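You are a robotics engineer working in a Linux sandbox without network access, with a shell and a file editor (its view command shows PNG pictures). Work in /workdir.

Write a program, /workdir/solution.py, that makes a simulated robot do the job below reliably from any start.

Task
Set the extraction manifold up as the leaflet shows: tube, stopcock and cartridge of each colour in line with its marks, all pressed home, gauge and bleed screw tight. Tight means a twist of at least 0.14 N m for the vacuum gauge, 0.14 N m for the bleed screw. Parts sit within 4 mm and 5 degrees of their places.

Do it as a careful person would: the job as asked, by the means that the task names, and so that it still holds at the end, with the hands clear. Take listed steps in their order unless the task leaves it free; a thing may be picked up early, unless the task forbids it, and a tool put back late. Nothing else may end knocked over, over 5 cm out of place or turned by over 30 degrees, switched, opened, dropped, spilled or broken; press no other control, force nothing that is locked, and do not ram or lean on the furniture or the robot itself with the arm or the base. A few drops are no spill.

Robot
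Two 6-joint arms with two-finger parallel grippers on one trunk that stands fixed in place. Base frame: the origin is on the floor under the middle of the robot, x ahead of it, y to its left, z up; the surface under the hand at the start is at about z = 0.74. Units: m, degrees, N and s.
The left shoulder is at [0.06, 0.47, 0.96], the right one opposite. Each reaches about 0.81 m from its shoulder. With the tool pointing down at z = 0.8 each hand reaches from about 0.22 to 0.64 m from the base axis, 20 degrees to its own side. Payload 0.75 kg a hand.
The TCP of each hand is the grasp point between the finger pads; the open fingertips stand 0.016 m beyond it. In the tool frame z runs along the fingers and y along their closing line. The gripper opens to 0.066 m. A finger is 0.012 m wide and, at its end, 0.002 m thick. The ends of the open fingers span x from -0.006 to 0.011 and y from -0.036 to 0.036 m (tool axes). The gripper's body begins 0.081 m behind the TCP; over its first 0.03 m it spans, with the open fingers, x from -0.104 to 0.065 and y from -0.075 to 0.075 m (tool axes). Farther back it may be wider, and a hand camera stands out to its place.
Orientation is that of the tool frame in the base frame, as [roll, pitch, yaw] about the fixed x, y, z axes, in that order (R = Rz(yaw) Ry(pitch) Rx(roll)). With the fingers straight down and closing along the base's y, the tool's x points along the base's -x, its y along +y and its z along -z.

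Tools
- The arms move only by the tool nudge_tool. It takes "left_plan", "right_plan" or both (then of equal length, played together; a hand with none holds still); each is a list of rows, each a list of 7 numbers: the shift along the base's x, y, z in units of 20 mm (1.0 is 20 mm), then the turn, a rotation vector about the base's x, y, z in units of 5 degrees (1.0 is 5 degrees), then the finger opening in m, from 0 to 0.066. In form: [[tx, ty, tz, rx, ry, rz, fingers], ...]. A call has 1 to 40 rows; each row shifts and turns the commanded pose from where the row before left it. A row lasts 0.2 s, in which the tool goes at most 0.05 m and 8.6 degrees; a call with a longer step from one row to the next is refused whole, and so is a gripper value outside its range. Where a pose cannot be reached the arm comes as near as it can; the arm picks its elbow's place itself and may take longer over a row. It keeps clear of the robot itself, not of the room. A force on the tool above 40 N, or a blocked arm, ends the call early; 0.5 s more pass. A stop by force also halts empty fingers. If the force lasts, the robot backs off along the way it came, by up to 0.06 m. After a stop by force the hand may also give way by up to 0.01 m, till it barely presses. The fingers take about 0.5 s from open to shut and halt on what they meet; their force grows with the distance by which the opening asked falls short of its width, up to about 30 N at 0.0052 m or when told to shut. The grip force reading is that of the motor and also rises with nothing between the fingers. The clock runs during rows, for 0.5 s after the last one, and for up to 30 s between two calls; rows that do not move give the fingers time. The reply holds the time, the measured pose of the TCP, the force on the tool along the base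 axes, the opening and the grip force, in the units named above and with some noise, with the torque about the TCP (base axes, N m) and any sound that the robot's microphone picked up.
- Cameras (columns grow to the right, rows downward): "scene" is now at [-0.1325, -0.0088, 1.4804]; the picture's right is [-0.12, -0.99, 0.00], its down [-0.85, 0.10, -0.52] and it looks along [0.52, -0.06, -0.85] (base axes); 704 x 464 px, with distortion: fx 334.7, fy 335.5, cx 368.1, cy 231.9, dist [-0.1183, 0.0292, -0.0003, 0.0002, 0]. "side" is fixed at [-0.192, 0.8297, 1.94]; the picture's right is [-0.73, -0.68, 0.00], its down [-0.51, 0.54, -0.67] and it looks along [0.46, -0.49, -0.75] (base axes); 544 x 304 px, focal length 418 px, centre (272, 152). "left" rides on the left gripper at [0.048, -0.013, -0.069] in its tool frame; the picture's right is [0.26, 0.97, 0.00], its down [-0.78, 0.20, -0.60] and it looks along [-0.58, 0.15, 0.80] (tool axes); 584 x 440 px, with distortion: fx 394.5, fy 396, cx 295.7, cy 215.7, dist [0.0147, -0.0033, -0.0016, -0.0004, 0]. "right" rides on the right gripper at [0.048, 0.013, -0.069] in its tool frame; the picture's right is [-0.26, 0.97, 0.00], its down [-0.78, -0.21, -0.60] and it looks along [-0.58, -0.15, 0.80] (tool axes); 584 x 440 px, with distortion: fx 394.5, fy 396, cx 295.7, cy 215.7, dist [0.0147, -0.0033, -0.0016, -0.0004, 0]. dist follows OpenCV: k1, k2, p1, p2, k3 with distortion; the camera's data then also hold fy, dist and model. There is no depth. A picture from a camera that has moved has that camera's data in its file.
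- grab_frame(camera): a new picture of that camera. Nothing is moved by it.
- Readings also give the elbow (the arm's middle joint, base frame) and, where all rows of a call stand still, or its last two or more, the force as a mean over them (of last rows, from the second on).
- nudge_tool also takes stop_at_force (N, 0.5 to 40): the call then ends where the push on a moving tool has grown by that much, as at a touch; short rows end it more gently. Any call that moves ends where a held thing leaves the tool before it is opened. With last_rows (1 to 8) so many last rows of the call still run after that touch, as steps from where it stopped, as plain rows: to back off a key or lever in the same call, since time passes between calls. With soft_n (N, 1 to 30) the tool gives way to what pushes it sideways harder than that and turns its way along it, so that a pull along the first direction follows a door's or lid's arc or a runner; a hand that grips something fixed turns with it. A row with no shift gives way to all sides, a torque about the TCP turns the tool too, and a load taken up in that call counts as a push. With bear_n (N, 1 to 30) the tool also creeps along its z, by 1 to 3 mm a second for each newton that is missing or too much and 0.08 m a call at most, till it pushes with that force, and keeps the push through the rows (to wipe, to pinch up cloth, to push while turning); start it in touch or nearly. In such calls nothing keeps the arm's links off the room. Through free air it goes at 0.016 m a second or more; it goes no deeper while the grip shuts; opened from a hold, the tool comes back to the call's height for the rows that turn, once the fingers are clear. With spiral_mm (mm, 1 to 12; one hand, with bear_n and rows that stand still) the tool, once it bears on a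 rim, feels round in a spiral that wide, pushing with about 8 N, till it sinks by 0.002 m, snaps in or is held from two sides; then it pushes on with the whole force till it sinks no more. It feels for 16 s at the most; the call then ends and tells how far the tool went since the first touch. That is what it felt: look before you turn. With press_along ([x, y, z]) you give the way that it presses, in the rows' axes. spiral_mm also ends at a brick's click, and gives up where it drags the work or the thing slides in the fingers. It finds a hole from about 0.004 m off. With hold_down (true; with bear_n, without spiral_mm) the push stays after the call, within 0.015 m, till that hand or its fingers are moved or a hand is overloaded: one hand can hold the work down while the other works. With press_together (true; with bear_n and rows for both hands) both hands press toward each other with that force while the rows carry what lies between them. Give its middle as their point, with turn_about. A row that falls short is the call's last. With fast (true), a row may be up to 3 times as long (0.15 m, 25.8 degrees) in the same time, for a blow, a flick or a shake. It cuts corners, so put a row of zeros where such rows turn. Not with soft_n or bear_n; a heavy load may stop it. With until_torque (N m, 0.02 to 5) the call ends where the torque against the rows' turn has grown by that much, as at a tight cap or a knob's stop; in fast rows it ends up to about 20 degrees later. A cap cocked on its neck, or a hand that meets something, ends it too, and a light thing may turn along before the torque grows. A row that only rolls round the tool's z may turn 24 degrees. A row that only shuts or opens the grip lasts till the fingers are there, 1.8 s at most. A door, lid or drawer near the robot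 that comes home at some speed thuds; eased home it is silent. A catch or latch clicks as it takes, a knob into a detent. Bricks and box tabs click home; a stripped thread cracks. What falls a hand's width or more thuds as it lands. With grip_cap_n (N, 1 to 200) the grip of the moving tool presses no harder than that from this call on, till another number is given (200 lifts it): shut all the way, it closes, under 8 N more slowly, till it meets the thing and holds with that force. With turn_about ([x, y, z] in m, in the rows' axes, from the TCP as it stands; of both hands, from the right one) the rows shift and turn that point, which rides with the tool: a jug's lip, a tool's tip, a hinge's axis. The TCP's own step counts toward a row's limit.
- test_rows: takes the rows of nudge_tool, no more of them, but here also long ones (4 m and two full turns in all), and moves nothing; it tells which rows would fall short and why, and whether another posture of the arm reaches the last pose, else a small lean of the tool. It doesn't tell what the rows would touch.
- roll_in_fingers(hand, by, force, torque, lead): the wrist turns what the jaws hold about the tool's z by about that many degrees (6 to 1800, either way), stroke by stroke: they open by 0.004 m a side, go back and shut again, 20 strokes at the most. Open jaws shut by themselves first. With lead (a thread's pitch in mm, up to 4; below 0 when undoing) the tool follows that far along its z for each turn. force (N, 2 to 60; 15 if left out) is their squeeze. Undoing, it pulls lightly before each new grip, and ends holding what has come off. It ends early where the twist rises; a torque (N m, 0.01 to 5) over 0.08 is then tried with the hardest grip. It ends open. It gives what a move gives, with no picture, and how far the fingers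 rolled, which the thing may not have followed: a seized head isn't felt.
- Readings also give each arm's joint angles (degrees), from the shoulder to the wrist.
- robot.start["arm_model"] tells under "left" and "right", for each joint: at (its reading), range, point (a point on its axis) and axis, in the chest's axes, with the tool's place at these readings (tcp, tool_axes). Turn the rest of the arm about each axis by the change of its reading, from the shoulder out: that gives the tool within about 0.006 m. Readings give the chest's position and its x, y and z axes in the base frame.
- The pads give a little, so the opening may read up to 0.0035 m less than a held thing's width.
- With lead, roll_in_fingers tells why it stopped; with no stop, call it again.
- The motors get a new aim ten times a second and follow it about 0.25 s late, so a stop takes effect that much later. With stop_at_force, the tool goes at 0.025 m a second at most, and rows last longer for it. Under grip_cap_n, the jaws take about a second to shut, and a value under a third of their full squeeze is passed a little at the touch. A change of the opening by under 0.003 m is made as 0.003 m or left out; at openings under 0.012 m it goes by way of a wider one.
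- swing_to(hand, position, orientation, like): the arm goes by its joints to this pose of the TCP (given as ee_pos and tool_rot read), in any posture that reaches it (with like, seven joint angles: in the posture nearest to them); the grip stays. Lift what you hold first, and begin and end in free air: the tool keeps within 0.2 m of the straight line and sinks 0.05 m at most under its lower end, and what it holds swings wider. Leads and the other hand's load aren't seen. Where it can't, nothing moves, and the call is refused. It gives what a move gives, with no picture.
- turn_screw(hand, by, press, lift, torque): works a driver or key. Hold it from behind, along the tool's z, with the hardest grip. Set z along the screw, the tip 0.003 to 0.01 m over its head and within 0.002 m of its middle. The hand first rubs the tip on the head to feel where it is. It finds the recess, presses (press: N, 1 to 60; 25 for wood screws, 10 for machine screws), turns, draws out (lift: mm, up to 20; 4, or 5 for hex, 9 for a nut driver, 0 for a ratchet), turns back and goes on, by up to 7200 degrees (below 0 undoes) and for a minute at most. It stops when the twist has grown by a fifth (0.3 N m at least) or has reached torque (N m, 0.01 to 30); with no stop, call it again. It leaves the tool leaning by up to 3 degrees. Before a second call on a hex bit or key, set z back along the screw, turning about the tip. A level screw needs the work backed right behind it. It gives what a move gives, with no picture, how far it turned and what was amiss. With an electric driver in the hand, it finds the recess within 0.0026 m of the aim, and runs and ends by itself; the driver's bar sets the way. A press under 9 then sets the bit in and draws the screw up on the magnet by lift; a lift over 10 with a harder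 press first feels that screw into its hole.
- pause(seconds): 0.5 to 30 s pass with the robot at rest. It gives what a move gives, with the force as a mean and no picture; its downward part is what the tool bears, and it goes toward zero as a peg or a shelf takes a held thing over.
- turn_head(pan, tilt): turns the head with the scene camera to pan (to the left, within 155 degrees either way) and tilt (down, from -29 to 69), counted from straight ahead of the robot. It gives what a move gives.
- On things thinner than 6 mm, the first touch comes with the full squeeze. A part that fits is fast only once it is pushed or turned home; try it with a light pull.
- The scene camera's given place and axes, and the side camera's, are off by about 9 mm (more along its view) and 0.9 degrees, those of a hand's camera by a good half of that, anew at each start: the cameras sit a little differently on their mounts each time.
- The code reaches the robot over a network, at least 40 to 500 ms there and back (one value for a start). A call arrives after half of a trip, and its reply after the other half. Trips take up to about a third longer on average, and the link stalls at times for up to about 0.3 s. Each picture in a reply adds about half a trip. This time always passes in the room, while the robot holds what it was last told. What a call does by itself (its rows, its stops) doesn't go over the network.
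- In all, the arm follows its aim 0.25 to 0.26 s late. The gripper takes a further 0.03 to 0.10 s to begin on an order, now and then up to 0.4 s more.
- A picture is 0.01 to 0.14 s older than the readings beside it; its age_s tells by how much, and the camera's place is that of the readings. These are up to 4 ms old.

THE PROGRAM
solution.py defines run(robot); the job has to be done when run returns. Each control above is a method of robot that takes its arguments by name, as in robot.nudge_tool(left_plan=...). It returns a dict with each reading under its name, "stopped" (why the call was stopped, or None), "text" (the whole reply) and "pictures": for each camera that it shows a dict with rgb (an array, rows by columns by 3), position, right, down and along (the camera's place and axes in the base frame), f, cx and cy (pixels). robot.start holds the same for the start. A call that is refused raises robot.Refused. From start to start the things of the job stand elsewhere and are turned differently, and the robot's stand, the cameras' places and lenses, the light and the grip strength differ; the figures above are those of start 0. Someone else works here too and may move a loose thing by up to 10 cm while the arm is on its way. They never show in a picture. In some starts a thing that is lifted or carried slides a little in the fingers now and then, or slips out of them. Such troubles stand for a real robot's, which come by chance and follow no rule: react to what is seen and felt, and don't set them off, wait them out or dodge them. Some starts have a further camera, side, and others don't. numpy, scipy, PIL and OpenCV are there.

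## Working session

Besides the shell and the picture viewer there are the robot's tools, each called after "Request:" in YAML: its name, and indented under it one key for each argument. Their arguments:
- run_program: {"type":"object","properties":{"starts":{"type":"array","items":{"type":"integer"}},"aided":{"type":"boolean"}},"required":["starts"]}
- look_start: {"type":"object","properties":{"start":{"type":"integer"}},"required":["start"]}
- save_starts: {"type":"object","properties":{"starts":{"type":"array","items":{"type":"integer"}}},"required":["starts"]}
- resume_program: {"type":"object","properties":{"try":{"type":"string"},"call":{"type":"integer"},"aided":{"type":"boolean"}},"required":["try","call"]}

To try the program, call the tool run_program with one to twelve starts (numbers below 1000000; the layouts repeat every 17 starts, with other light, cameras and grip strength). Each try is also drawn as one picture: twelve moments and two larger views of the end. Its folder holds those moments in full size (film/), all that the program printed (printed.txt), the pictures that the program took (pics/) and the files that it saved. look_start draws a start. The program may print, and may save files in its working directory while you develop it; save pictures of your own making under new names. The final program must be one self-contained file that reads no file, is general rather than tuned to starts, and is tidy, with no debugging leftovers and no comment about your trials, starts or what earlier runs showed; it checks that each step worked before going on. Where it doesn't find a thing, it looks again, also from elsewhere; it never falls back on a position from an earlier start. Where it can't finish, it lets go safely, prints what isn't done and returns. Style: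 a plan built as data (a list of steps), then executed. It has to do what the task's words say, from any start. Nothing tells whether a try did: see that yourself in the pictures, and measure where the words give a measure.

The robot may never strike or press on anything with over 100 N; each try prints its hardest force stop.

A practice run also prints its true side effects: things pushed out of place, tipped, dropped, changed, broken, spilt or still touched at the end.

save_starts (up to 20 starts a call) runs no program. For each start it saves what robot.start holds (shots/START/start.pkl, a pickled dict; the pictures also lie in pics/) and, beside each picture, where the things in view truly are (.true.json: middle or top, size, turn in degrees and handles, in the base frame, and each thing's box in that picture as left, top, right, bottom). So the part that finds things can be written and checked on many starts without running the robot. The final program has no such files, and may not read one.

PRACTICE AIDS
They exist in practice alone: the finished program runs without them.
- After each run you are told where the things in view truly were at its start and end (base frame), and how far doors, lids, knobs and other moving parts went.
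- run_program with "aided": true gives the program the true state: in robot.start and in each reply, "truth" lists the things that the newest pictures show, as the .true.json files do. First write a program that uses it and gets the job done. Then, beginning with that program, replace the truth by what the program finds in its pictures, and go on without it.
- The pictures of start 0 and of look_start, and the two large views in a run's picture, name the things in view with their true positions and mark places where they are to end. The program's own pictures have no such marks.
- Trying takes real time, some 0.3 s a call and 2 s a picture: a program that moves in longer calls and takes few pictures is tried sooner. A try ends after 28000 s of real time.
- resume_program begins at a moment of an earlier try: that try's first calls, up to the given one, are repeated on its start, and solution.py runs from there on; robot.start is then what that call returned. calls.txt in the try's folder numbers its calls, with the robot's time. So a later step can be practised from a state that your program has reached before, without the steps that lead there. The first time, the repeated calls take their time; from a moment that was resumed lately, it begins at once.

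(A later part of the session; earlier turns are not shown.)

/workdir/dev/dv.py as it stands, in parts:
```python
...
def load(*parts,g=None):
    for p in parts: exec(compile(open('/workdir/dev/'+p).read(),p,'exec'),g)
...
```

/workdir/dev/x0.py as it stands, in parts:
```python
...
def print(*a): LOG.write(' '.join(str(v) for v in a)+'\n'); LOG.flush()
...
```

```bash
cd /workdir/dev; cat p1_base.py p2_solids.py
```

```text
"""Sets up a vacuum extraction manifold with a two-armed robot.

The arms are soft and their readings are only roughly true, so every grasp and every insertion
is steered by the hand's own camera: solid models of the parts are fitted to the edges in its
pictures. The scene camera supplies a map of the bench, which is used to plan the grasps and to
slide the tank to where the working arm reaches it.
"""
import cv2
import numpy as np
from scipy.spatial import ConvexHull
from scipy.spatial.transform import Rotation

MM = 0.001
BENCH = 0.74
UP = np.array([0.0, 0.0, 1.0])
COLOURS = ("red", "yellow", "green", "blue", "purple")


class Trouble(Exception):
    """A step could not be done."""


# ----------------------------------------------------------------------------------------------
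# Poses: 4 x 4 matrices, metres and degrees
# ----------------------------------------------------------------------------------------------

def turn(vector):
    return cv2.Rodrigues(np.asarray(vector, float))[0]


def turn_vector(matrix):
    return Rotation.from_matrix(matrix).as_rotvec()


def pose(place=(0, 0, 0), rotation=None):
    result = np.eye(4)
    result[:3, 3] = place
    if rotation is not None:
        result[:3, :3] = rotation
    return result


def planar(x, y, yaw, z=0.0):
    return pose((x, y, z), turn(UP * np.radians(yaw)))


def lift(height):
    return pose(UP * height)


def inverse(frame):
    rotation = frame[:3, :3].T
    return pose(-rotation @ frame[:3, 3], rotation)


def apply(frame, points):
    return np.asarray(points, float) @ frame[:3, :3].T + frame[:3, 3]


def yaw_of(frame):
    return np.degrees(np.arctan2(frame[1, 0], frame[0, 0]))


def lean_of(frame):
    return np.degrees(np.arccos(np.clip(frame[2, 2], -1, 1)))


def wrap(angle):
    return (angle + 180) % 360 - 180


def unit(vectors):
    return vectors / (np.linalg.norm(vectors, axis=-1, keepdims=True) + 1e-12)


def tool_pose(place, heading, tilt=0.0):
    """The tool pointing down, then leant by tilt so that it points toward the heading."""
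    leant = turn((0, -np.radians(tilt), 0)) @ np.diag([-1.0, 1.0, -1.0])
    return pose(place, turn(UP * np.radians(heading)) @ leant)


# ----------------------------------------------------------------------------------------------
# Solid models
# ----------------------------------------------------------------------------------------------

# How each material looks, as a multiple of the bench's red, green and blue, and how opaque it is.
LOOKS = {
    "bench": (1.0, 1.0, 1.0, 1.0),
    "white": (1.10, 1.17, 1.33, 1.0),
    "grey": (0.60, 0.64, 0.72, 1.0),
    "dark": (0.35, 0.39, 0.48, 1.0),
    "black": (0.18, 0.19, 0.21, 1.0),
    "finger": (0.11, 0.115, 0.12, 1.0),
    "brass": (0.75, 0.55, 0.15, 1.0),
    "clear": (0.85, 0.93, 1.08, 0.7),
    "glass": (0.85, 1.10, 1.15, 0.17),
    "red": (0.95, 0.28, 0.30, 1.0),
    "yellow": (1.15, 0.98, 0.38, 1.0),
    "green": (0.30, 0.70, 0.42, 1.0),
    "blue": (0.30, 0.50, 1.05, 1.0),
    "purple": (0.58, 0.33, 0.98, 1.0),
}
EDGE_SPACING = 1.25 * MM


class Hull:
    """A convex solid with flat faces. trust tells how far a fit may rely on its edges."""

    def __init__(self, corners, look, trust=1.0):
        self.corners, self.look, self.trust = np.array(corners, float) * MM, look, trust
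        hull = ConvexHull(self.corners)
        self.planes = hull.equations[np.unique(hull.equations.round(5), axis=0, return_index=True)[1]]
        self.lines = sorted(
            tuple(sorted(set(hull.simplices[face]) & set(hull.simplices[other])))
            for face, others in enumerate(hull.neighbors) for other in others
            if face < other and hull.equations[face, :3] @ hull.equations[other, :3] < 0.95)

    def edges(self):
        points, tangents = [], []
        for first, second in self.lines:
            start, span = self.corners[first], self.corners[second] - self.corners[first]
            count = int(np.linalg.norm(span) / EDGE_SPACING - 0.33)
            points.append(start + np.outer((np.arange(count) + 1) / (count + 1), span))
            tangents.append(np.tile(unit(span), (count, 1)))
        return np.vstack(points), np.vstack(tangents)


class Cylinder:
    """An upright cylinder; one of no height is a printed disc or the mouth of a hole."""

    def __init__(self, x, y, diameter, bottom, top, look, trust=1.0):
        self.flat = top == bottom
        top += 0.05 * self.flat
        self.shape = np.array([x, y, diameter / 2, bottom, top]) * MM
        self.look, self.trust = look, trust
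        x, y, radius = x * MM, y * MM, diameter / 2 * MM
        self.corners = np.array([(x + radius * np.cos(a), y + radius * np.sin(a), z * MM)
                                 for a in np.arange(8) * np.pi / 4 for z in (bottom, top)])

    def edges(self):
        x, y, radius, bottom, top = self.shape
        count = 24 if radius > 5.3 * MM else 12
        angles = np.arange(count) * 2 * np.pi / count
        outward = np.column_stack([np.cos(angles), np.sin(angles), 0 * angles])
        heights = (top,) if self.flat else (bottom, top)
        return (np.vstack([(x, y, z) + radius * outward for z in heights]),
                np.vstack([np.cross(UP, outward)] * len(heights)))

    def outline(self, eye):
        """Points on the two lines that bound the cylinder as seen from the eye."""
        x, y, radius, bottom, top = self.shape
        count = int((top - bottom) / (1.5 * MM) - 0.33)
        toward = np.arctan2(eye[1] - y, eye[0] - x)
        spread = np.arccos(min(1.0, radius / (np.hypot(eye[0] - x, eye[1] - y) + 1e-9)))
        return np.array([(x + radius * np.cos(a), y + radius * np.sin(a), z)
                         for a in (toward - spread, toward + spread)
                         for z in np.linspace(bottom, top, max(count, 0) + 2)[1:-1]]).reshape(-1, 3)


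def box(xs, ys, zs, look, trust=1.0):
    """A box between the given limits in mm; a single number stands for a width about zero."""
    xs, ys, zs = [(-v / 2, v / 2) if np.isscalar(v) else v for v in (xs, ys, zs)]
    return Hull([(x, y, z) for x in xs for y in ys for z in zs], look, trust)


class Model:
    """Solids that are fixed to one another."""

    def __init__(self, solids):
        self.solids = solids
        self.rounds = [s for s in solids if isinstance(s, Cylinder)]
        hulls = [s for s in solids if isinstance(s, Hull)]
        self.shapes = np.array([s.shape for s in self.rounds]).reshape(-1, 5)
        most = max([len(s.planes) for s in hulls], default=1)
        self.planes = np.array([np.resize(s.planes, (most, 4)) for s in hulls]).reshape(-1, most, 4)
        self.looks = np.array([LOOKS[s.look] for s in self.rounds + hulls])
        self.corners = np.vstack([s.corners for s in solids])
        self.fixed_edges = [(*s.edges(), s) for s in solids if s.trust]

    def edges(self, eye):
        """Points, tangents, trust and glassiness of all edges that may show from the eye."""
        found = list(self.fixed_edges)
        for solid in self.rounds:
            if solid.trust:
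                points = solid.outline(eye)
                found.append((points, np.tile(UP, (len(points), 1)), solid))
        counts = [len(f[0]) for f in found]
        return (np.vstack([f[0] for f in found]), np.vstack([f[1] for f in found]),
                np.repeat([f[2].trust for f in found], counts),
                np.repeat([f[2].look == "glass" for f in found], counts))

    def hits(self, eye, rays):
        """Distance to each solid along each ray (infinite for a miss), and whether it is hit from above."""
        with np.errstate(divide="ignore", invalid="ignore"):
            offset = eye[:2] - self.shapes[:, :2]
            flat = (rays[:, :2] ** 2).sum(1)[:, None] + 1e-12
            half = rays[:, :2] @ offset.T
            root = np.sqrt(half ** 2 - flat * ((offset ** 2).sum(1) - self.shapes[:, 2] ** 2))
            low, high = [(self.shapes[:, k] - eye[2]) / rays[:, 2:] for k in (3, 4)]
            side, cap = (-half - root) / flat, np.minimum(low, high)
            enter, leave = np.maximum(side, cap), np.minimum((-half + root) / flat, np.maximum(low, high))
            round_hits = np.where((enter < leave) & (enter > 0), enter, np.inf)
            round_tops = (cap > side) & (rays[:, 2:] < 0)
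            slope = (rays @ self.planes[..., :3].reshape(-1, 3).T).reshape(len(rays), *self.planes.shape[:2])
            reach = -(self.planes[..., :3] @ eye + self.planes[..., 3]) / slope
            entries = np.where(slope < 0, reach, -np.inf)
            enter, leave = entries.max(2), np.where(slope > 0, reach, np.inf).min(2)
            hull_hits = np.where((enter < leave) & (enter > 0), enter, np.inf)
            hull_tops = self.planes[np.arange(len(self.planes)), entries.argmax(2), 2] > 0.8
        return np.hstack([round_hits, hull_hits]), np.hstack([round_tops, hull_tops])


def trace(scene, eye, rays, reach=None):
    """The colour that each ray meets in a scene of (model, pose) pairs, and how much light gets
    as far as reach."""
    distances, tops, looks = [], [], []
    for model, frame in scene:
        distance, top = model.hits(apply(inverse(frame), eye), rays @ frame[:3, :3])
        met = np.isfinite(distance).any(0)
        distances.append(distance[:, met])
        tops.append(top[:, met])
        looks.append(model.looks[met])
    distances, tops, looks = np.hstack(distances), np.hstack(tops), np.vstack(looks)
    order = np.argsort(distances, 1)[:, :7]
    distances, tops = np.take_along_axis(distances, order, 1), np.take_along_axis(tops, order, 1)
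    glass = looks[order, 3] < 0.3
    opacity = looks[order, 3] * np.isfinite(distances) * np.where(glass & ~tops, 1.6, 1.0)
    colours = looks[order, :3] * np.where(tops | glass, 1.0, 0.72)[..., None]
    through = np.cumprod(np.column_stack([np.ones(len(rays)), 1 - opacity]), 1)
    colour = (colours * (opacity * through[:, :-1])[..., None]).sum(1) + through[:, -1:]
    if reach is None:
        return colour
    return colour, np.prod(1 - opacity * (distances < reach[:, None] - 0.4 * MM), 1)
```

```bash
cd /workdir/dev; cat p3_vision.py
```

```text
# ----------------------------------------------------------------------------------------------
# Pictures, and fitting models to them
# ----------------------------------------------------------------------------------------------

def tones(colours):
    """Brightness, green against red and blue against green, as logarithms."""
    logs = np.log(np.maximum(colours, 0) + 0.08)
    return np.stack([np.log(np.maximum(colours.mean(-1), 0) + 0.08),
                     logs[..., 1] - logs[..., 0], logs[..., 2] - logs[..., 1]], -1)


def bench_colour(pixels):
    """The commonest warm, bright colour among the pixels."""
    pixels = pixels.reshape(-1, 3)
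    level = pixels.mean(1)
    pixels = pixels[(level > 0.55 * np.percentile(level, 90)) & (pixels.max(1) < 252)] + 1
    casts = np.log(pixels[:, 1:] / pixels[:, :2])
    counts, reds, blues = np.histogram2d(*casts.T, bins=100, range=[(-0.6, 0.4)] * 2)
    counts = cv2.GaussianBlur(counts, (0, 0), 1.2)
    peaks = np.argwhere((counts == cv2.dilate(counts, np.ones((5, 5)))) & (counts > 0.25 * counts.max()))
    red, blue = peaks[np.argmin(peaks.sum(1))]
    near = np.hypot(casts[:, 0] - reds[red] - 0.005, casts[:, 1] - blues[blue] - 0.005) < 0.03
    return np.median(pixels[near], 0)


class Picture:
    """A picture with its lens and the camera's pose; colours are multiples of the bench's."""

    def __init__(self, data, frame=None, bench=None):
        axes = np.column_stack([data["right"], data["down"], data["along"]])
        self.frame = pose(data["position"], Rotation.from_matrix(axes).as_matrix()) if frame is None else frame
        self.focal = np.array([data["f"], data.get("fy", data["f"])])
        self.centre = np.array([data["cx"], data["cy"]])
        self.distortion = np.array(data.get("dist", np.zeros(5)), float)
        rgb = np.asarray(data["rgb"], np.float32)
        self.size = np.array(rgb.shape[1::-1])
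        small = cv2.blur(rgb, (3, 3))[::3, ::3].reshape(-1, 3)
        self.bench = bench_colour(small) if bench is None else bench
        ratios = small / self.bench
        bare = (np.abs(tones(ratios)[:, 1:]).max(1) < 0.035) & (ratios.mean(1) > 0.5)
        level = np.median(ratios[bare]) if bare.mean() > 0.04 else np.percentile(ratios.mean(1), 90) / 1.1
        self.colours = (rgb / (self.bench * level)).astype(np.float32)

    @property
    def eye(self):
        return self.frame[:3, 3]

    def project(self, points):
        """Pixels of points; those behind or far beside the camera land far outside the picture."""
        seen = (points - self.eye) @ self.frame[:3, :3]
        depth = np.maximum(seen[..., 2], 1e-6)
        x, y = np.clip(seen[..., 0] / depth, -9, 9), np.clip(seen[..., 1] / depth, -9, 9)
        k1, k2, p1, p2, k3 = self.distortion
        square = np.minimum(x * x + y * y, 2.5)
        radial = 1 + square * (k1 + square * (k2 + square * k3))
        bent = np.stack([x * radial + 2 * p1 * x * y + p2 * (square + 2 * x * x),
                         y * radial + 2 * p2 * x * y + p1 * (square + 2 * y * y)], -1)
        return bent * self.focal + self.centre - 0.5

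    def rays(self, pixels):
        lens = np.array([[self.focal[0], 0, self.centre[0]], [0, self.focal[1], self.centre[1]], [0, 0, 1]])
        flat = cv2.undistortPoints(np.asarray(pixels, float).reshape(-1, 1, 2) + 0.5, lens, self.distortion)
        return unit(np.column_stack([flat[:, 0], np.ones(len(flat))])) @ self.frame[:3, :3].T

    def shows(self, pixels, margin=0):
        return ((pixels > margin) & (pixels < self.size - 1 - margin)).all(-1)

    def sample(self, pixels, image=None):
        pixels = pixels.astype(np.float32)
        return cv2.remap(self.colours if image is None else image, pixels[..., 0], pixels[..., 1],
                         cv2.INTER_LINEAR, borderMode=cv2.BORDER_REPLICATE)


class Matches:
    """The edges of a model that should show in a picture, and where they are found in it."""

    def __init__(self, picture, model, frame, others, search):
        self.picture = picture
        points, tangents, trust, glass = model.edges(apply(inverse(frame), picture.eye))
        placed = apply(frame, points)
        pixels = picture.project(placed)
        along = picture.project(placed + tangents @ frame[:3, :3].T * MM) - pixels
        scale = np.linalg.norm(along, axis=1)
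        stride = np.ceil(4.0 / (scale * EDGE_SPACING / MM + 1e-6)).clip(1, 99).astype(int)
        index = np.flatnonzero(picture.shows(pixels, 5) & (np.arange(len(points)) % stride == 0))
        self.count = 0
        if len(index):
            index, sides = self._showing(index, placed, pixels, unit(along), glass, [(model, frame)] + others)
            self.count = len(index)
        self.index, self.points, self.trust = index, points[index], trust[index]
        self.normals = unit(along[index]) @ np.array([[0.0, 1.0], [-1.0, 0.0]])
        self.found, self.quality = pixels[index], np.zeros(self.count)
        if self.count:
            shift, self.quality = self._search(pixels[index], sides, glass[index], search)
            self.found = pixels[index] + shift[:, None] * self.normals

    def _showing(self, index, placed, pixels, along, glass, scene):
        """Keeps the edge points that are in sight and have a clear, lone step of colour."""
        picture = self.picture
        away = placed[index] - picture.eye
        reach = np.linalg.norm(away, axis=1)
        index = index[trace(scene, picture.eye, away / reach[:, None], reach)[1] > 0.4]
        if not len(index):
            return index, None
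        normals = along[index] @ np.array([[0.0, 1.0], [-1.0, 0.0]])
        probes = pixels[index, None] + np.array([-2.2, -0.5, 0.5, 2.2])[:, None] * normals[:, None]
        sides = tones(trace(scene, picture.eye, picture.rays(probes))).reshape(-1, 4, 3)
        weights = np.array([1.0, 4.0, 3.0])
        step = np.linalg.norm((sides[:, 2] - sides[:, 1]) * weights, axis=1)
        clutter = sum(np.linalg.norm((sides[:, a] - sides[:, b]) * weights, axis=1) for a, b in ((0, 1), (2, 3)))
        keep = (step > 0.12) & (clutter < 0.4 * step)
        return index[keep], sides[keep, 1:3]

    def _search(self, pixels, sides, glass, search):
        """Looks along each normal for the step that is most like the expected one."""
        offsets = np.arange(-search - 4, search + 5)
        along = self.normals @ np.array([[0.0, 1.0], [-1.0, 0.0]])
        line = pixels[:, None] + offsets[:, None] * self.normals[:, None]
        spread = np.where(glass, 2.0, 1.0)[:, None, None] * along[:, None]
        profile = np.mean([self.picture.sample(line + k * spread) for k in (-1.5, -0.5, 0.5, 1.5)], 0)
        profile = cv2.sepFilter2D(profile, -1, np.array([0.25, 0.5, 0.25]), np.ones(1))
        shades, expected = tones(profile), sides[:, 1] - sides[:, 0]
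        tint = cv2.sepFilter2D(shades[..., 1], -1, np.array([-1.0, -1.0, 0, 1.0, 1.0]), np.ones(1))
        strength = np.where(glass[:, None], (tint * np.sign(expected[:, 1:2]))[:, 1:-1],
                            np.linalg.norm(profile[:, 2:] - profile[:, :-2], axis=2))[:, 2:-2]
        before, peak, after = strength[:, :-2], strength[:, 1:-1], strength[:, 2:]
        left, right = shades[:, 2:-6], shades[:, 6:-2]
        size = np.linalg.norm(expected[:, 1:], axis=1, keepdims=True)
        grain = 0.02 * (np.exp(-sides[..., 0].min(1, keepdims=True)) - 0.8)
        slack = np.column_stack([0.22 + 0.4 * np.abs(expected[:, 0]),
                                 0.02 + 0.4 * size + grain, 0.03 + 0.4 * size + grain])
        cost = (((right - left - 0.85 * expected[:, None]) / slack[:, None]) ** 2).sum(2)
        for seen, side in ((left, sides[:, 0]), (right, sides[:, 1])):
            vivid = np.linalg.norm(side[:, 1:], axis=1, keepdims=True)
            slack = np.array([0.6, 0.05, 0.07]) + np.array([0, 0.45, 0.45]) * (vivid + 0.3 * size + 2 * grain)
            cost += np.minimum((((seen - side[:, None]) / slack[:, None]) ** 2).sum(2), 5)
        faint = np.where(glass, 0.03, 0.05)[:, None]
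        quality = np.exp(-cost / 6) * np.maximum(peak, 0) ** 2 / (peak ** 2 + faint ** 2)
        quality *= (peak >= before) & (peak > after)
        best = np.argmax(quality * np.exp(-0.5 * (offsets[4:-4] / search) ** 2), 1)
        rows = np.arange(len(best))
        before, peak, after = before[rows, best], peak[rows, best], after[rows, best]
        within = (0.5 * (after - before) / np.maximum(2 * peak - before - after, 1e-6)).clip(-0.5, 0.5)
        return offsets[4:-4][best] + within, quality[rows, best]

    def misfit(self, frame, points=None):
        """How many pixels each model point lies off its edge."""
        pixels = self.picture.project(apply(frame, self.points if points is None else points))
        return ((pixels - self.found) * self.normals).sum(1)

    def support(self, frame):
        """The share of the expected edges that lie where the model puts them."""
        agrees = (np.abs(self.misfit(frame)) < 1.3) & (self.quality > 0.15)
        return (agrees * self.trust).sum() / (self.trust.sum() + 5)


class Fit:
    """The pose of a model that best explains the edges in one or more views.

    A view is (picture, model, other things in it). The pose may leave the guess by about
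    slack = (mm along x, y, z, degrees about x, y, z), in the model's axes and about the pivot.
    """

    def __init__(self, views, guess, slack, pivot=(0, 0, 0), searches=(12, 6, 3)):
        self.guess, self.pivot = guess, np.asarray(pivot, float)
        self.stiffness = np.diag(1 / np.r_[np.array(slack[:3]) * MM, np.radians(slack[3:])] ** 2)
        self.change = np.zeros(6)
        for search in searches:
            self.matches = [Matches(p, model, self.frame, others, search) for p, model, others in views]
            for tolerance in np.geomspace(search * 0.7, max(search * 0.25, 0.7), 4):
                self._improve(tolerance)
        self.count = sum(m.count for m in self.matches)
        self.support = sum(m.support(self.frame) * m.count for m in self.matches) / max(self.count, 1)

    def _moved(self, change):
        rotation = turn(change[3:])
        return self.guess @ pose(self.pivot + change[:3] - rotation @ self.pivot, rotation)

    @property
    def frame(self):
        return self._moved(self.change)

    def _improve(self, tolerance):
        def misfit(change):
            return np.concatenate([m.misfit(self._moved(change)) for m in self.matches])

        errors = misfit(self.change)
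        slopes = np.column_stack([(misfit(self.change + 1e-6 * axis) - errors) / 1e-6 for axis in np.eye(6)])
        weights = np.concatenate([m.quality * m.trust for m in self.matches])
        weights = weights / (1 + (errors / tolerance) ** 2) ** 2 / (2 * tolerance) ** 2
        self.information = slopes.T @ (slopes * weights[:, None]) + self.stiffness
        self.change = self.change - np.linalg.solve(
            self.information, slopes.T @ (weights * errors) + self.stiffness @ self.change)

    @property
    def doubt(self):
        """How far the pivot may be off, in metres."""
        return np.sqrt(np.trace(np.linalg.inv(self.information)[:3, :3]))


def ramp(values, start, end):
    return np.clip((values - start) / (end - start), 0, 1)


def kinds_in(picture):
    """For each kind of surface, how much each pixel looks like it (0 to 1)."""
    shades = tones(cv2.GaussianBlur(picture.colours, (0, 0), 0.7))
    level, green, blue = np.exp(shades[..., 0]) - 0.08, shades[..., 1], shades[..., 2]
    neutral = tones(np.array(LOOKS["white"][:3]))[1:] / 2
    cast = shades[..., 1:] - neutral
    vivid = ramp(np.linalg.norm(cast, axis=2), 0.15, 0.45) * ramp(level, 0.16, 0.26)
    kinds = {}
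    for name in COLOURS:
        kinds[name] = vivid * ramp(unit(cast) @ unit(tones(np.array(LOOKS[name][:3]))[1:] - neutral), 0.72, 0.9)
    kinds["vivid"] = np.max([kinds[name] for name in COLOURS], 0)
    kinds["dark"] = ramp(level, 0.7, 0.5) * (1 - vivid)
    kinds["white"] = ramp(blue, 0.04, 0.09) * ramp(level, 0.75, 0.95) * (1 - vivid)
    kinds["tinted"] = ramp(green, 0.012, 0.04) * ramp(level, 0.6, 0.75) * ramp(blue - green, 0.04, 0.01) * (1 - vivid)
    kinds["bench"] = ramp(green, 0.04, 0.02) * ramp(blue, 0.08, 0.04) * ramp(level, 0.55, 0.7) * (1 - vivid)
    return {name: image.astype(np.float32) for name, image in kinds.items()}


def search_bench(picture, kinds, probes, centre, reach, yaws, cell, wanted=3, base=BENCH):
    """The likeliest poses, with scores, of a thing that stands within reach = (x, y) of the centre.

    Probes are (x, y, z in mm, kind of surface, weight) in the thing's own axes.
    """
    margin = int(np.ceil(max(np.hypot(p[0], p[1]) for p in probes) * MM / cell)) + 1
    counts = [int(r / cell) for r in reach]
    xs, ys = [c + np.arange(-n - margin, n + margin + 1) * cell for c, n in zip(centre, counts)]
    grid = np.stack(np.meshgrid(xs, ys, indexing="ij"), -1)
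    layers = {}
    for height in {p[2] for p in probes}:
        pixels = picture.project(np.dstack([grid, np.full(grid.shape[:2], base + height * MM)]))
        for kind in {p[3] for p in probes if p[2] == height}:
            layers[height, kind] = picture.sample(pixels, kinds[kind]) * picture.shows(pixels)
    scores = np.zeros((len(yaws), 2 * counts[0] + 1, 2 * counts[1] + 1), np.float32)
    offsets = np.array([p[:3] for p in probes]) * MM
    for score, yaw in zip(scores, yaws):
        for (i, j, _), probe in zip(np.rint(apply(planar(0, 0, yaw), offsets) / cell).astype(int) + margin, probes):
            score += probe[4] * layers[probe[2], probe[3]][i:i + score.shape[0], j:j + score.shape[1]]
    scores /= sum(p[4] for p in probes if p[4] > 0)
    best = scores.max(0)
    found = []
    for _ in range(wanted):
        i, j = np.unravel_index(best.argmax(), best.shape)
        found.append((best[i, j], planar(xs[i + margin], ys[j + margin], yaws[scores[:, i, j].argmax()], base)))
        cv2.circle(best, (int(j), int(i)), int(0.025 / cell), -9, -1)
    return found


def fingers(opening):
    """Both fingers in the tool's axes."""
    solids = []
    for side in (1, -1):
        inner = opening / MM / 2 - 0.1
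        tip = [(x, side * (inner + y), 16) for x in (-1.5, 8.5) for y in (0, 1.7)]
        knee = [(x, side * (inner + y), -29) for x in (-17.6, 17.6) for y in (4.45, 21.3)]
        root = [(x, side * (inner + y), z) for x, z in ((-19, -29), (19, -27), (30, -37), (30, -60), (-28, -60))
                for y in (4, 26)]
        solids += [Hull(tip + knee, "finger"), Hull(root, "finger", 0)]
    return Model(solids)
```

```bash
cd /workdir/dev; cat x0.py dv.py geo.py t4.py t5.py mont.py; ls ../runs ../shots | head -60
```

```text
import time, pickle, numpy as np, cv2
from scipy.spatial.transform import Rotation as Rot
np.set_printoptions(precision=4, suppress=True, linewidth=200)
def rot(rpy): return Rot.from_euler('xyz', rpy, degrees=True).as_matrix()
def Rz(a): return Rot.from_euler('z', a, degrees=True).as_matrix()
def Ry(a): return Rot.from_euler('y', a, degrees=True).as_matrix()
DOWN = np.diag([-1., 1, -1])
def tool(heading, tilt=0, roll=0): return Rz(heading) @ Ry(-tilt) @ DOWN @ Rz(roll)
LOG=open('log.txt','w')
def print(*a): LOG.write(' '.join(str(v) for v in a)+'\n'); LOG.flush()
class X:
    def __init__(s, robot):
        s.r = robot; s.last = robot.start; s.log = []
        s.cmd = {h: (np.array(s.last[h+'_ee_pos']), rot(s.last[h+'_tool_rot'])) for h in ('left','right')}
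        s.g = {h: 0.066 for h in ('left','right')}
    def pose(s, h): return np.array(s.last[h+'_ee_pos']), rot(s.last[h+'_tool_rot'])
    def rec(s, tag, r):
        s.last = r
        s.log.append((tag, {k: v for k, v in r.items()}))
    def go(s, h, p, R=None, g=None, step=0.04, tag='', settle=1, **kw):
        p0, R0 = s.cmd[h]; p = np.array(p, float); R = R0 if R is None else R
        if g is not None: s.g[h] = g
        rv = np.degrees(Rot.from_matrix(R @ R0.T).as_rotvec()); d = p - p0
        n = int(max(1, np.ceil(np.linalg.norm(d)/step), np.ceil(np.linalg.norm(rv)/8)))
        rows = [[*(d/n/0.02), *(rv/n/5), s.g[h]]]*n + [[0]*6+[s.g[h]]]*settle
        rows = [[float(v) for v in r] for r in rows]
        t = time.time(); r = s.r.nudge_tool(**{h+'_plan': rows}, **kw); s.rec(tag, r)
        s.cmd[h] = (p, R); pm, Rm = s.pose(h)
        print(tag, h, 'cmd', p, 'err mm', (pm-p)*1000, 'deg', np.degrees(Rot.from_matrix(Rm@R.T).as_rotvec()).round(2), 'F', r[h+'_contact_force'], 'w', r[h+'_grip_width'], r[h+'_finger_force'], 'clock', r['clock'], 'stopped', r['stopped'], list(r.get('pictures',{})), 'real %.1f' % (time.time()-t))
        return r
    def grab(s, c, tag=''):
        t = time.time(); r = s.r.grab_frame(camera=c); s.log.append((tag, {**s.last, **r})); print('grab', tag, c, list(r), 'real %.1f' % (time.time()-t)); return r
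    def to(s, h, p, R=None, g=None, n=1, **kw):
        p = np.array(p, float); s.go(h, p, R, g, **kw)
        for _ in range(n):
            e = p - s.pose(h)[0]
            if np.abs(e).max() < 0.002: break
            s.go(h, s.cmd[h][0] + e, None, None)
    def save(s): pickle.dump(s.log, open('log.pkl','wb'))
class Kin:
    def __init__(s, start, h):
        m = start['arm_model'][h]; idx = [0,1,3,4,5,6]; s.idx = idx
        c = np.array(start['chest position']); A = np.array(start['chest axes']).T
        s.q0 = np.radians(np.array(m['at'])[idx]); s.lim = np.radians(np.array(m['range'])[idx])
        s.pt = np.array(m['point'])[idx] @ A.T + c; s.ax = np.array(m['axis'])[idx] @ A.T; s.ax /= np.linalg.norm(s.ax,axis=1)[:,None]
        s.p0 = A @ np.array(m['tcp']) + c; s.R0 = Rot.from_matrix(A @ np.array(m['tool_axes']).T).as_matrix()
    def fk(s, q, jac=False):
        R = np.eye(3); t = np.zeros(3); ax = []; pt = []
        for i in range(6):
            ax.append(R @ s.ax[i]); pt.append(R @ s.pt[i] + t)
            Q = cv2.Rodrigues(s.ax[i]*(q[i]-s.q0[i]))[0]
            t = t + R @ (s.pt[i] - Q @ s.pt[i]); R = R @ Q
        p = R @ s.p0 + t
        if not jac: return p, R @ s.R0
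        ax = np.array(ax); J = np.vstack([np.cross(ax, p - np.array(pt)).T, ax.T])
        return p, R @ s.R0, J
    def ik(s, p, R, q):
        q = np.array(q, float)
        for _ in range(60):
            pp, RR, J = s.fk(q, True)
            e = np.r_[p-pp, cv2.Rodrigues(R @ RR.T)[0].ravel()]
            if np.abs(e).max() < 1e-6: break
            d = np.linalg.solve(J.T@J + 1e-5*np.eye(6), J.T@e); q += d*min(1, 0.3/np.abs(d).max())
        return q
    def read(s, r, h):
        return s.ik(np.array(r[h+'_ee_pos']), rot(r[h+'_tool_rot']), np.radians(np.array(r[h+'_joint angles'])[s.idx]))
import pickle,glob,json,sys,time,numpy as np,cv2
from PIL import Image
np.set_printoptions(precision=3,suppress=True,linewidth=180)
def load(*parts,g=None):
    for p in parts: exec(compile(open('/workdir/dev/'+p).read(),p,'exec'),g)
def rundir(n): return sorted(glob.glob('/workdir/runs/%s*'%n))[-1]
def pics(n):
    out={}
    for t,r in pickle.load(open(rundir(n)+'/log.pkl','rb')):
        for c,p in r.get('pictures',{}).items(): out[t]=(c,p,r)
    return out
def overlay(pic,ms,frames,sc=2,flip=True,tag=''):
    im=np.clip(pic.colours*pic.bench*(170/pic.bench.mean()),0,255).astype('uint8'); im=cv2.resize(im,None,fx=sc,fy=sc,interpolation=cv2.INTER_CUBIC)
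    for m,f in zip(ms,frames):
        px=pic.project(m.points@f[:3,:3].T+f[:3,3]); e=m.misfit(f)
        for p,ee,q in zip(px,e,m.quality):
            c=(0,255,0) if abs(ee)<1.3 and q>0.15 else ((255,0,0) if q>0.15 else (0,200,255))
            cv2.circle(im,tuple(int(v) for v in ((p+0.5)*sc-0.5)*16),int(10*sc),c,-1,cv2.LINE_AA,4)
    if flip: im=np.ascontiguousarray(im[::-1,::-1])
    cv2.putText(im,tag,(4,16),0,0.55,(255,255,0),1,cv2.LINE_AA)
    return im
def sheet(ims,cols,fn='/tmp/a.png'):
    h=max(i.shape[0] for i in ims);w=max(i.shape[1] for i in ims); M=np.zeros((h*((len(ims)+cols-1)//cols),w*cols,3),'uint8')
    for i,im in enumerate(ims): M[(i//cols)*h:(i//cols)*h+im.shape[0],(i%cols)*w:(i%cols)*w+im.shape[1]]=im
    Image.fromarray(M).save(fn)
# joint fit of shape parameters and poses.  shots: list of dict(views=[(pic, build(params)->Model, others)], frame, slack, pivot)
def geofit(shots,params,free,searches=(10,6,4,3,3),sig=3.0):
    p0=dict(params)
    for search in searches:
        H=np.eye(len(free))/sig**2; g=np.array([(params[k]-p0[k])/sig**2 for k in free]); cache={}
        def mk(b,k):
            if (b,k) not in cache:
                q=dict(params)
                if k: q[k]+=1e-3
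                cache[b,k]=b(q)
            return cache[b,k]
        for s in shots:
            f=Fit([(p,mk(b,None),o) for p,b,o in s['views']],s['frame'],s['slack'],s.get('pivot',(0,0,0)),searches=(search,search//2+1))
            s['fit']=f
            if not s.get('anchor'): s['frame']=f.frame
            if f.support<0.25: continue
            e=np.concatenate([m.misfit(f.frame) for m in f.matches]); tol=max(0.8,search*0.3)
            w=np.concatenate([m.quality*m.trust for m in f.matches])/(1+(e/tol)**2)**2/4
            Jp=np.column_stack([(np.concatenate([m.misfit(f._moved(f.change+1e-6*a)) for m in f.matches])-e)/1e-6 for a in np.eye(6)])
            cols=[]
            for k in free:
                c=[]
                for (p,b,o),m in zip(s['views'],f.matches):
                    eye=apply(inverse(f.frame),p.eye); a0=mk(b,None).edges(eye)[0]; a1=mk(b,k).edges(eye)[0]
                    c.append((m.misfit(f.frame,m.points+(a1-a0)[m.index])-m.misfit(f.frame))/1e-3 if a0.shape==a1.shape and np.abs(a1-a0).max()<2e-5 and m.index.max(initial=0)<len(a0) else np.zeros(m.count))
                cols.append(np.concatenate(c))
            Js=np.column_stack(cols); A=Jp.T@(Jp*w[:,None])+f.stiffness; B=Jp.T@(Js*w[:,None]); Ai=np.linalg.inv(A)
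            H+=Js.T@(Js*w[:,None])-B.T@Ai@B; g+=Js.T@(w*e)-B.T@Ai@(Jp.T@(w*e)+f.stiffness@f.change)
        d=-np.linalg.solve(H,g); sd=np.sqrt(np.diag(np.linalg.inv(H)))
        for k,v in zip(free,d): params[k]+=v
    print(' '.join('%s=%.2f(%.2f)'%(k,params[k],s) for k,s in zip(free,sd)))
    print('support',[round(float(s['fit'].support),2) for s in shots])
def nominal(h):
    s=1 if h=='right' else -1
    al=unit(np.array([-0.578,-0.1525*s,0.802])); r=unit(np.cross([0,0,1],al))*-1; d=np.cross(al,r)
    return pose([0.048,0.013*s,-0.069],np.column_stack([r,d,al]))
from dv import *
load('p1_base.py','p2_solids.py','p3_vision.py','geo.py',g=globals())
def rough(picture,model):
    m=Matches(picture,model,np.eye(4),[],3)
    shifts=np.stack(np.meshgrid(*[np.arange(-16,17,2)*MM]*3),-1).reshape(-1,1,3)
    px=picture.project(m.points+shifts); dark=cv2.GaussianBlur((picture.colours.mean(2)<0.27).astype('f'),(0,0),3)
    inward=np.sign(trace([(model,np.eye(4))],picture.eye,picture.rays(picture.project(m.points)-m.normals))[:,0]-0.5)[:,None]*m.normals*7
    sc=(picture.sample(px+inward,dark)-picture.sample(px-inward,dark)).sum(1)
    return pose(shifts[sc.argmax(),0])
F66=fingers(0.066)
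def mount(data,h):
    p=Picture(data,nominal(h)); f=Fit([(p,F66,[])],rough(p,F66),(8,8,8,.7,.7,.7),searches=(12,8,6,4)); return inverse(f.frame)@nominal(h),p.bench
def handpic(data,r,h,M,bench):
    tool=pose(r[h+'_ee_pos'],Rotation.from_euler('xyz',r[h+'_tool_rot'],degrees=True).as_matrix())
    return Picture(data,tool@M,bench),[(F66,tool)]
# dataset: (tag, picture, others, start)
D=[]; ST={}; TR={}
for s in range(17):
    st=ST[s]=pickle.load(open(f'/workdir/shots/{s}/start.pkl','rb')); TR[s]={t['name']:t for t in json.load(open(f'/workdir/shots/{s}/pics/000_scene.true.json'))['things']}
    for h in('left','right'):
        M,b=mount(st['pictures'][h],h); st[h+'M']=(M,b); D.append(('%d%s'%(s,h[0]),*handpic(st['pictures'][h],st,h,M,b),s))
for t,(c,p,r) in pics('005').items():
    if c!='scene': D.append((t,*handpic(p,r,c,*ST[0][c+'M']),0))
pickle.dump((D,TR),open('/tmp/D.pkl','wb'))
from dv import *
load('p1_base.py','p2_solids.py','p3_vision.py','geo.py',g=globals())
D,TR=pickle.load(open('/tmp/D.pkl','rb'))
def lid(q):
    S=[box(280,78,(q['zg'],q['zp']),'white'),box(q['gl'],q['gw'],(q['zl'],q['zg']),'black',0.3),box(q['bl'],q['bw'],(q['zp'],50),'white')]
    for i,c in enumerate(COLOURS):
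        S+=[Cylinder((i-2)*q['p'],q['my'],q['md'],q['zp'],q['zp'],c),Cylinder((i-2)*q['p'],0,q['pd'],50,50,'grey',0.5)]
    S+=[Cylinder(s*q['hx'],0,q['hd'],50,50,'grey',0.5) for s in(1,-1)]
    S+=[Cylinder(s*q['lx'],t*q['ly'],q['ld'],0,q['zl'],'black',0.5) for s in(1,-1) for t in(1,-1)]
    S+=[box((q['bl']/2,152),6,(41,47),'brass',0)]
    return Model(S)
ql=dict(zg=28.,zp=38.,zl=25.,gl=279.,gw=77.,bl=264.,bw=28.,p=32.,my=-26.,md=16.,pd=6.,hx=118.,hd=12.,lx=126.,ly=26.,ld=8.)
def car(q):
    S=[box(265,63,(0,q['zb']),'white'),box(q['tl'],q['tw'],(q['z0'],q['z1']),'white'),box(q['ll'],q['lw'],(q['zb'],q['z2']),'grey',0)]
    S+=[Cylinder(s*q['px'],0,q['pd'],q['zb'],84,'white') for s in(1,-1)]
    for i,c in enumerate(COLOURS):
        x=(i-2)*q['p']; S+=[Cylinder(x,0,q['hd'],q['z1'],q['z1'],'grey',0.5),box((x-q['ml']/2,x+q['ml']/2),(-q['tw']/2-0.1,q['my']),(q['z0'],q['z1']+0.1),c)]
    return Model(S)
qc=dict(zb=4.,tl=240.,tw=44.,z0=46.,z1=51.,ll=165.,lw=30.,z2=18.,px=105.,pd=14.,p=32.,hd=19.,ml=18.,my=-12.)
def collect(name,build,q,probes,offset=0,frame=None,minn=100,reach=0.035):
    out=[]; m=build(q)
    for tag,pic,others,s in D:
        f0=frame(s) if frame else planar(*TR[s][name]['centre'][:2],TR[s][name]['yaw'],BENCH)@planar(offset,0,0)
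        if Matches(pic,m,f0,others,3).count<minn: continue
        best=None
        cands=[f0]+[f for sc,f in search_bench(pic,kinds_in(pic),probes,f0[:2,3],(reach,reach),yaw_of(f0)+np.arange(-8,9,2),0.002,2)]
        for f in cands:
            ft=Fit([(pic,m,others)],f,(8,8,8,4,4,4),searches=(16,10,6,4))
            if best is None or ft.support>best.support: best=ft
        out.append(dict(views=[(pic,build,others)],frame=best.frame,slack=(8,8,8,4,4,4),tag=tag,f0=f0,tool=others[0][1]))
    return out
def show(shots,n=9,sc=1,cols=3):
    ss=sorted(shots,key=lambda s:-s['fit'].count)[:n]
    sheet([overlay(s['views'][0][0],s['fit'].matches,[s['fit'].frame],sc,tag=s['tag']+' %.2f'%s['fit'].support) for s in ss],cols)
if __name__=='__main__' and len(sys.argv)==1:
    sh=collect('manifold lid',lid,ql,[((i-2)*32,-26,38,c,1) for i,c in enumerate(COLOURS)],-0.006)
    geofit(sh,ql,[k for k in ql if k not in('gl','gw')]); a=sh
    sh=collect('tube carrier',car,qc,[((i-2)*32,-17,51,c,1) for i,c in enumerate(COLOURS)])
    geofit(sh,qc,[k for k in qc if k not in('ll','lw','z2')])
    pickle.dump((ql,qc),open('/tmp/q.pkl','wb'))
    show(sorted(a,key=lambda s:-s['fit'].count)[:4]+[s for s in a if 'side_b' in s['tag']]+[s for s in sh if 'car' in s['tag']])
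import sys,pickle,glob
from PIL import Image,ImageDraw
run=sorted(glob.glob('/workdir/runs/%s*'%sys.argv[1]))[-1]; sc=float(sys.argv[2]); cols=int(sys.argv[3]); sel=sys.argv[4:]
log=pickle.load(open(run+'/log.pkl','rb')); ims=[]
for tag,r in log:
    for c,p in r.get('pictures',{}).items():
        if sel and tag not in sel: continue
        im=Image.fromarray(p['rgb']); im=im.rotate(180) if c in('left','right') else im
        im=im.resize((int(im.width*sc),int(im.height*sc)),Image.LANCZOS); ImageDraw.Draw(im).text((4,4),tag,fill='yellow'); ims.append(im)
w=max(i.width for i in ims);h=max(i.height for i in ims)
M=Image.new('RGB',(w*cols,h*((len(ims)+cols-1)//cols)))
for i,im in enumerate(ims): M.paste(im,((i%cols)*w,(i//cols)*h))
M.save('/tmp/a.png'); print(len(ims),M.size)
../runs:
002_start2
003_start0
004_start0
005_start0
006_start0
007_start3
008_start3

../shots:
0
1
10
11
12
13
14
15
16
2
3
4
5
6
7
8
9
```

View /workdir/start0/pics/000_scene.png

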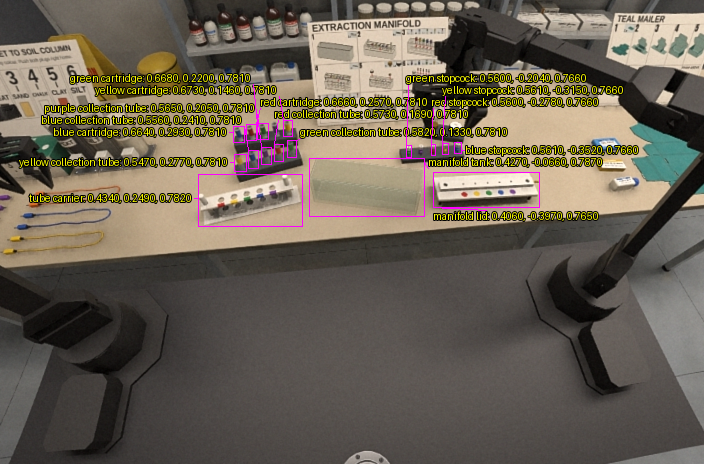

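```bash
cd /workdir/dev; cat e3.py; python mont.py 005 0.6 4; python - <<'E'
import pickle,glob
for run in ('003','004','005','006','008'):
    try:
        log=pickle.load(open(glob.glob('/workdir/runs/%s*'%run)[0]+'/log.pkl','rb'))
        print(run,[t for t,r in log if r.get('pictures')])
    except Exception as e: print(run,e)
E
```

```text
def run(robot):
    x = X(robot); R_='right'; L='left'
    def v(h,p,R,tag,**k):
        x.to(h,p,R,tag=tag,**k); x.grab(h,tag)
    v(R_,[0.35,-0.40,0.95],tool(0,-15),'lid_top')
    v(R_,[0.38,-0.33,0.85],tool(0,-10),'lid_top_a')
    v(R_,[0.38,-0.47,0.85],tool(0,-10),'lid_top_b')
    x.to(R_,[0.30,-0.47,0.85],tool(0,20))
    v(R_,[0.31,-0.47,0.785],tool(0,40),'lid_side_b')
    v(R_,[0.31,-0.33,0.785],tool(0,40),'lid_side_a')
    x.to(R_,[0.31,-0.33,0.88],tool(0,10))
    x.to(R_,[0.50,-0.28,0.88],tool(0,0))
    v(R_,[0.53,-0.28,0.82],tool(0,0),'cock')
    v(R_,[0.545,-0.28,0.81],tool(0,15),'cock2')
    x.to(R_,[0.56,-0.28,0.86],tool(0,0))
    v(R_,[0.60,-0.30,0.83],tool(0,10),'gauge')
    x.to(R_,[0.50,-0.28,0.92],tool(0,0))
    v(R_,[0.37,-0.12,0.95],tool(40,-5),'tank')
    v(R_,[0.38,-0.17,0.88],tool(40,-5),'tank2')
    x.to(R_,[0.35,-0.35,1.0],tool(0,0))
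    v(L,[0.37,0.25,0.98],tool(0,-15),'car_top')
    v(L,[0.42,0.19,0.88],tool(0,-10),'car_a')
    x.to(L,[0.31,0.22,0.88],tool(0,20))
    v(L,[0.33,0.18,0.80],tool(0,35),'car_side_a')
    v(L,[0.31,0.31,0.80],tool(0,35),'car_side_b')
    x.to(L,[0.31,0.31,0.92],tool(0,10))
    x.to(L,[0.50,0.22,0.92],tool(0,10))
    v(L,[0.53,0.21,0.865],tool(0,5),'tube')
    v(L,[0.62,0.24,0.87],tool(0,15),'cart')
    x.to(L,[0.5,0.3,0.95],tool(0,0))
    r=robot.turn_head(pan=0,tilt=50); x.rec('head',r); x.grab('scene','scene')
    x.save()
17 (1688, 1390)
003 ['', '', '', '', '']
004 [Errno 2] No such file or directory: '/workdir/runs/004_start0/log.pkl'
005 ['lid_top', 'lid_top_a', 'lid_top_b', 'lid_side_b', 'lid_side_a', 'cock', 'cock2', 'gauge', 'tank', 'tank2', 'car_top', 'car_a', 'car_side_a', 'car_side_b', 'tube', 'cart', 'scene']
006 ['above', 'down', 'shut', '', '', '', '', '', 'up', '', '', '', '', '', 'open', '', '']
008 ['fl66', 'fr66', 'fl50', 'fr50', 'fl40', 'fr40', 'fl30', 'fr30', 'fl20', 'fr20', 'fl12', 'fr12', 'fl0', 'fr0', 'g0', 'g-45', 'g-90', 'g-135', 'g80']
```

View /tmp/a.png

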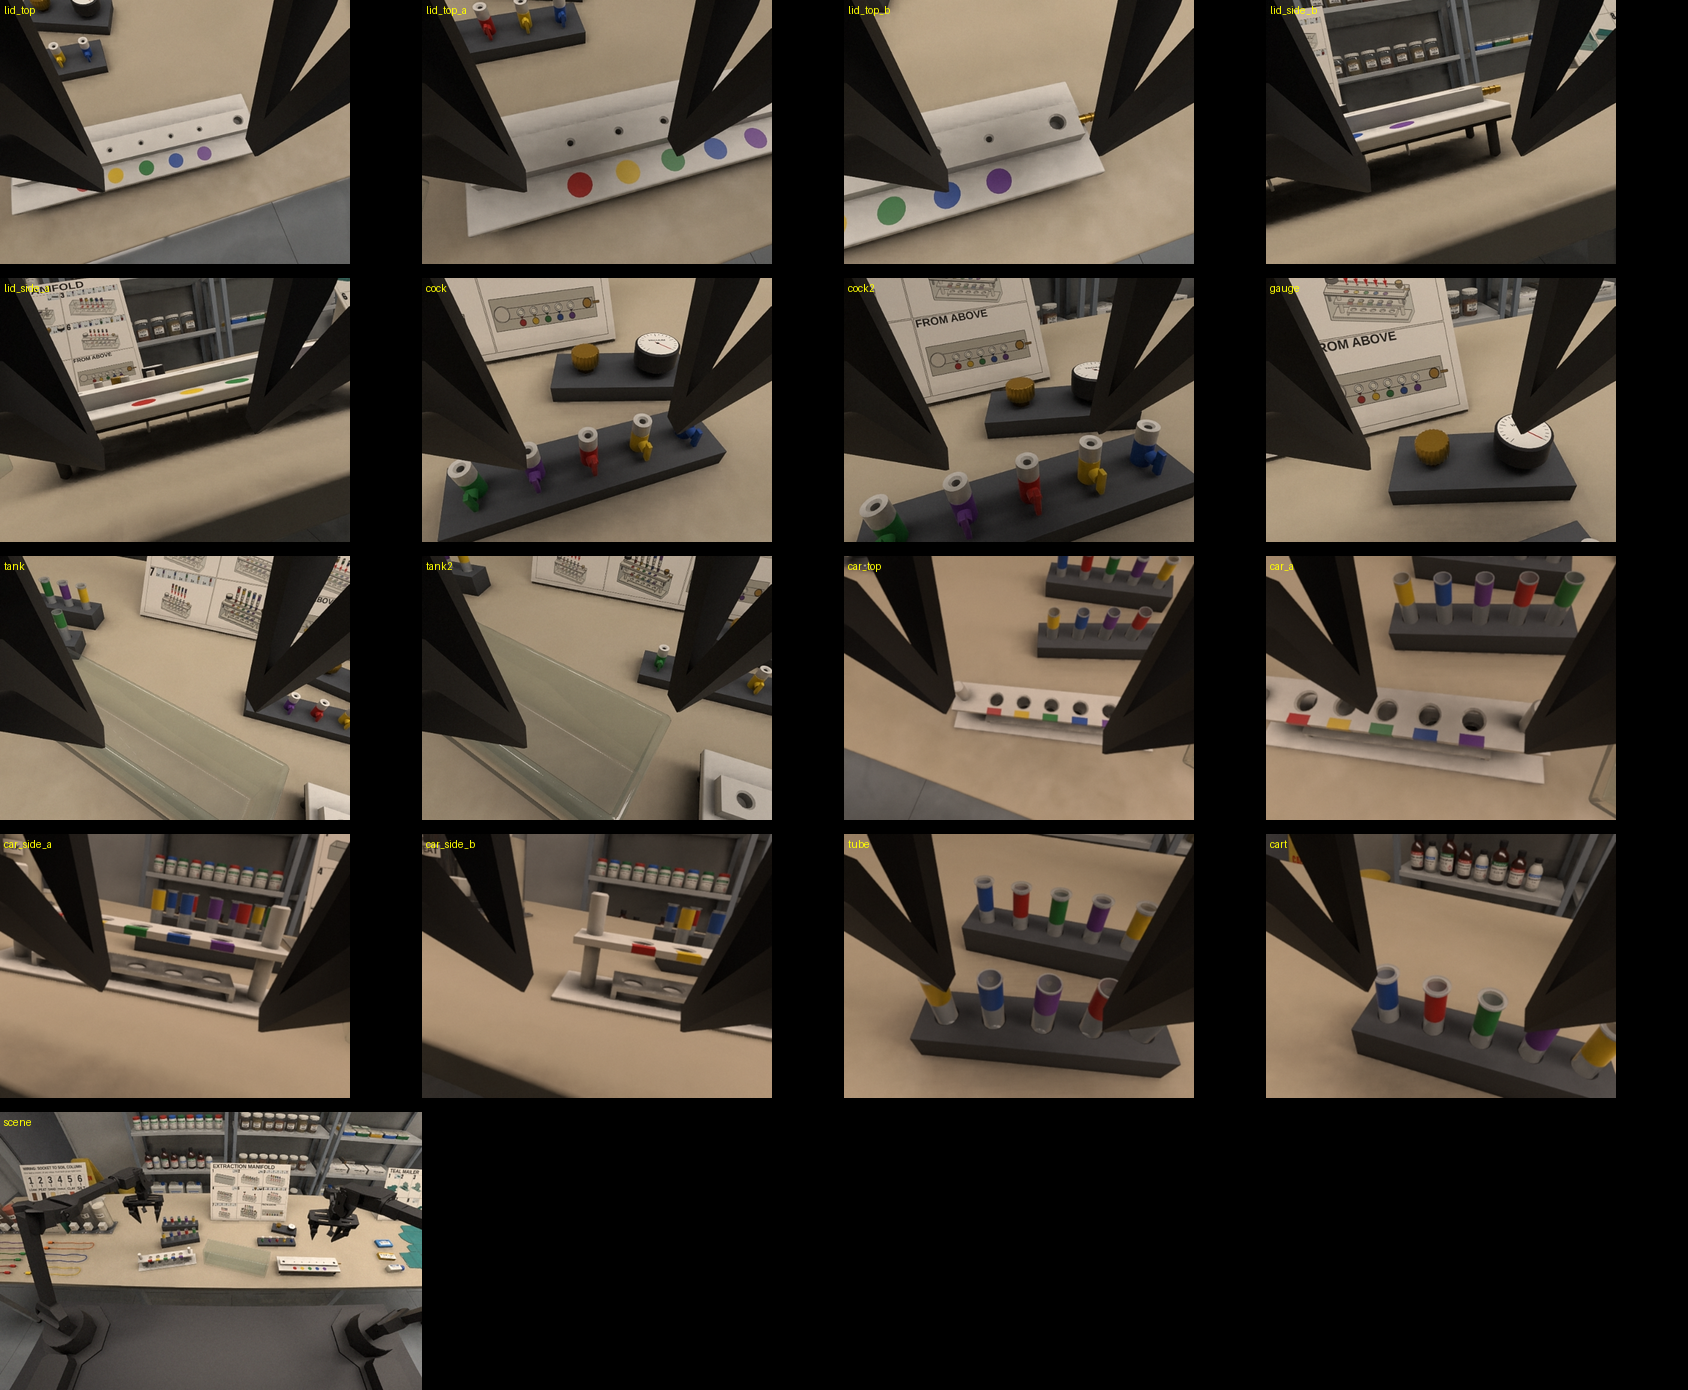

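```bash
cd /workdir/dev; ls /tmp/D.pkl /tmp/q.pkl; python mont.py 005 1.5 2 cock2 gauge tube cart
```

```text
/tmp/D.pkl
/tmp/q.pkl
4 (1752, 1320)
```

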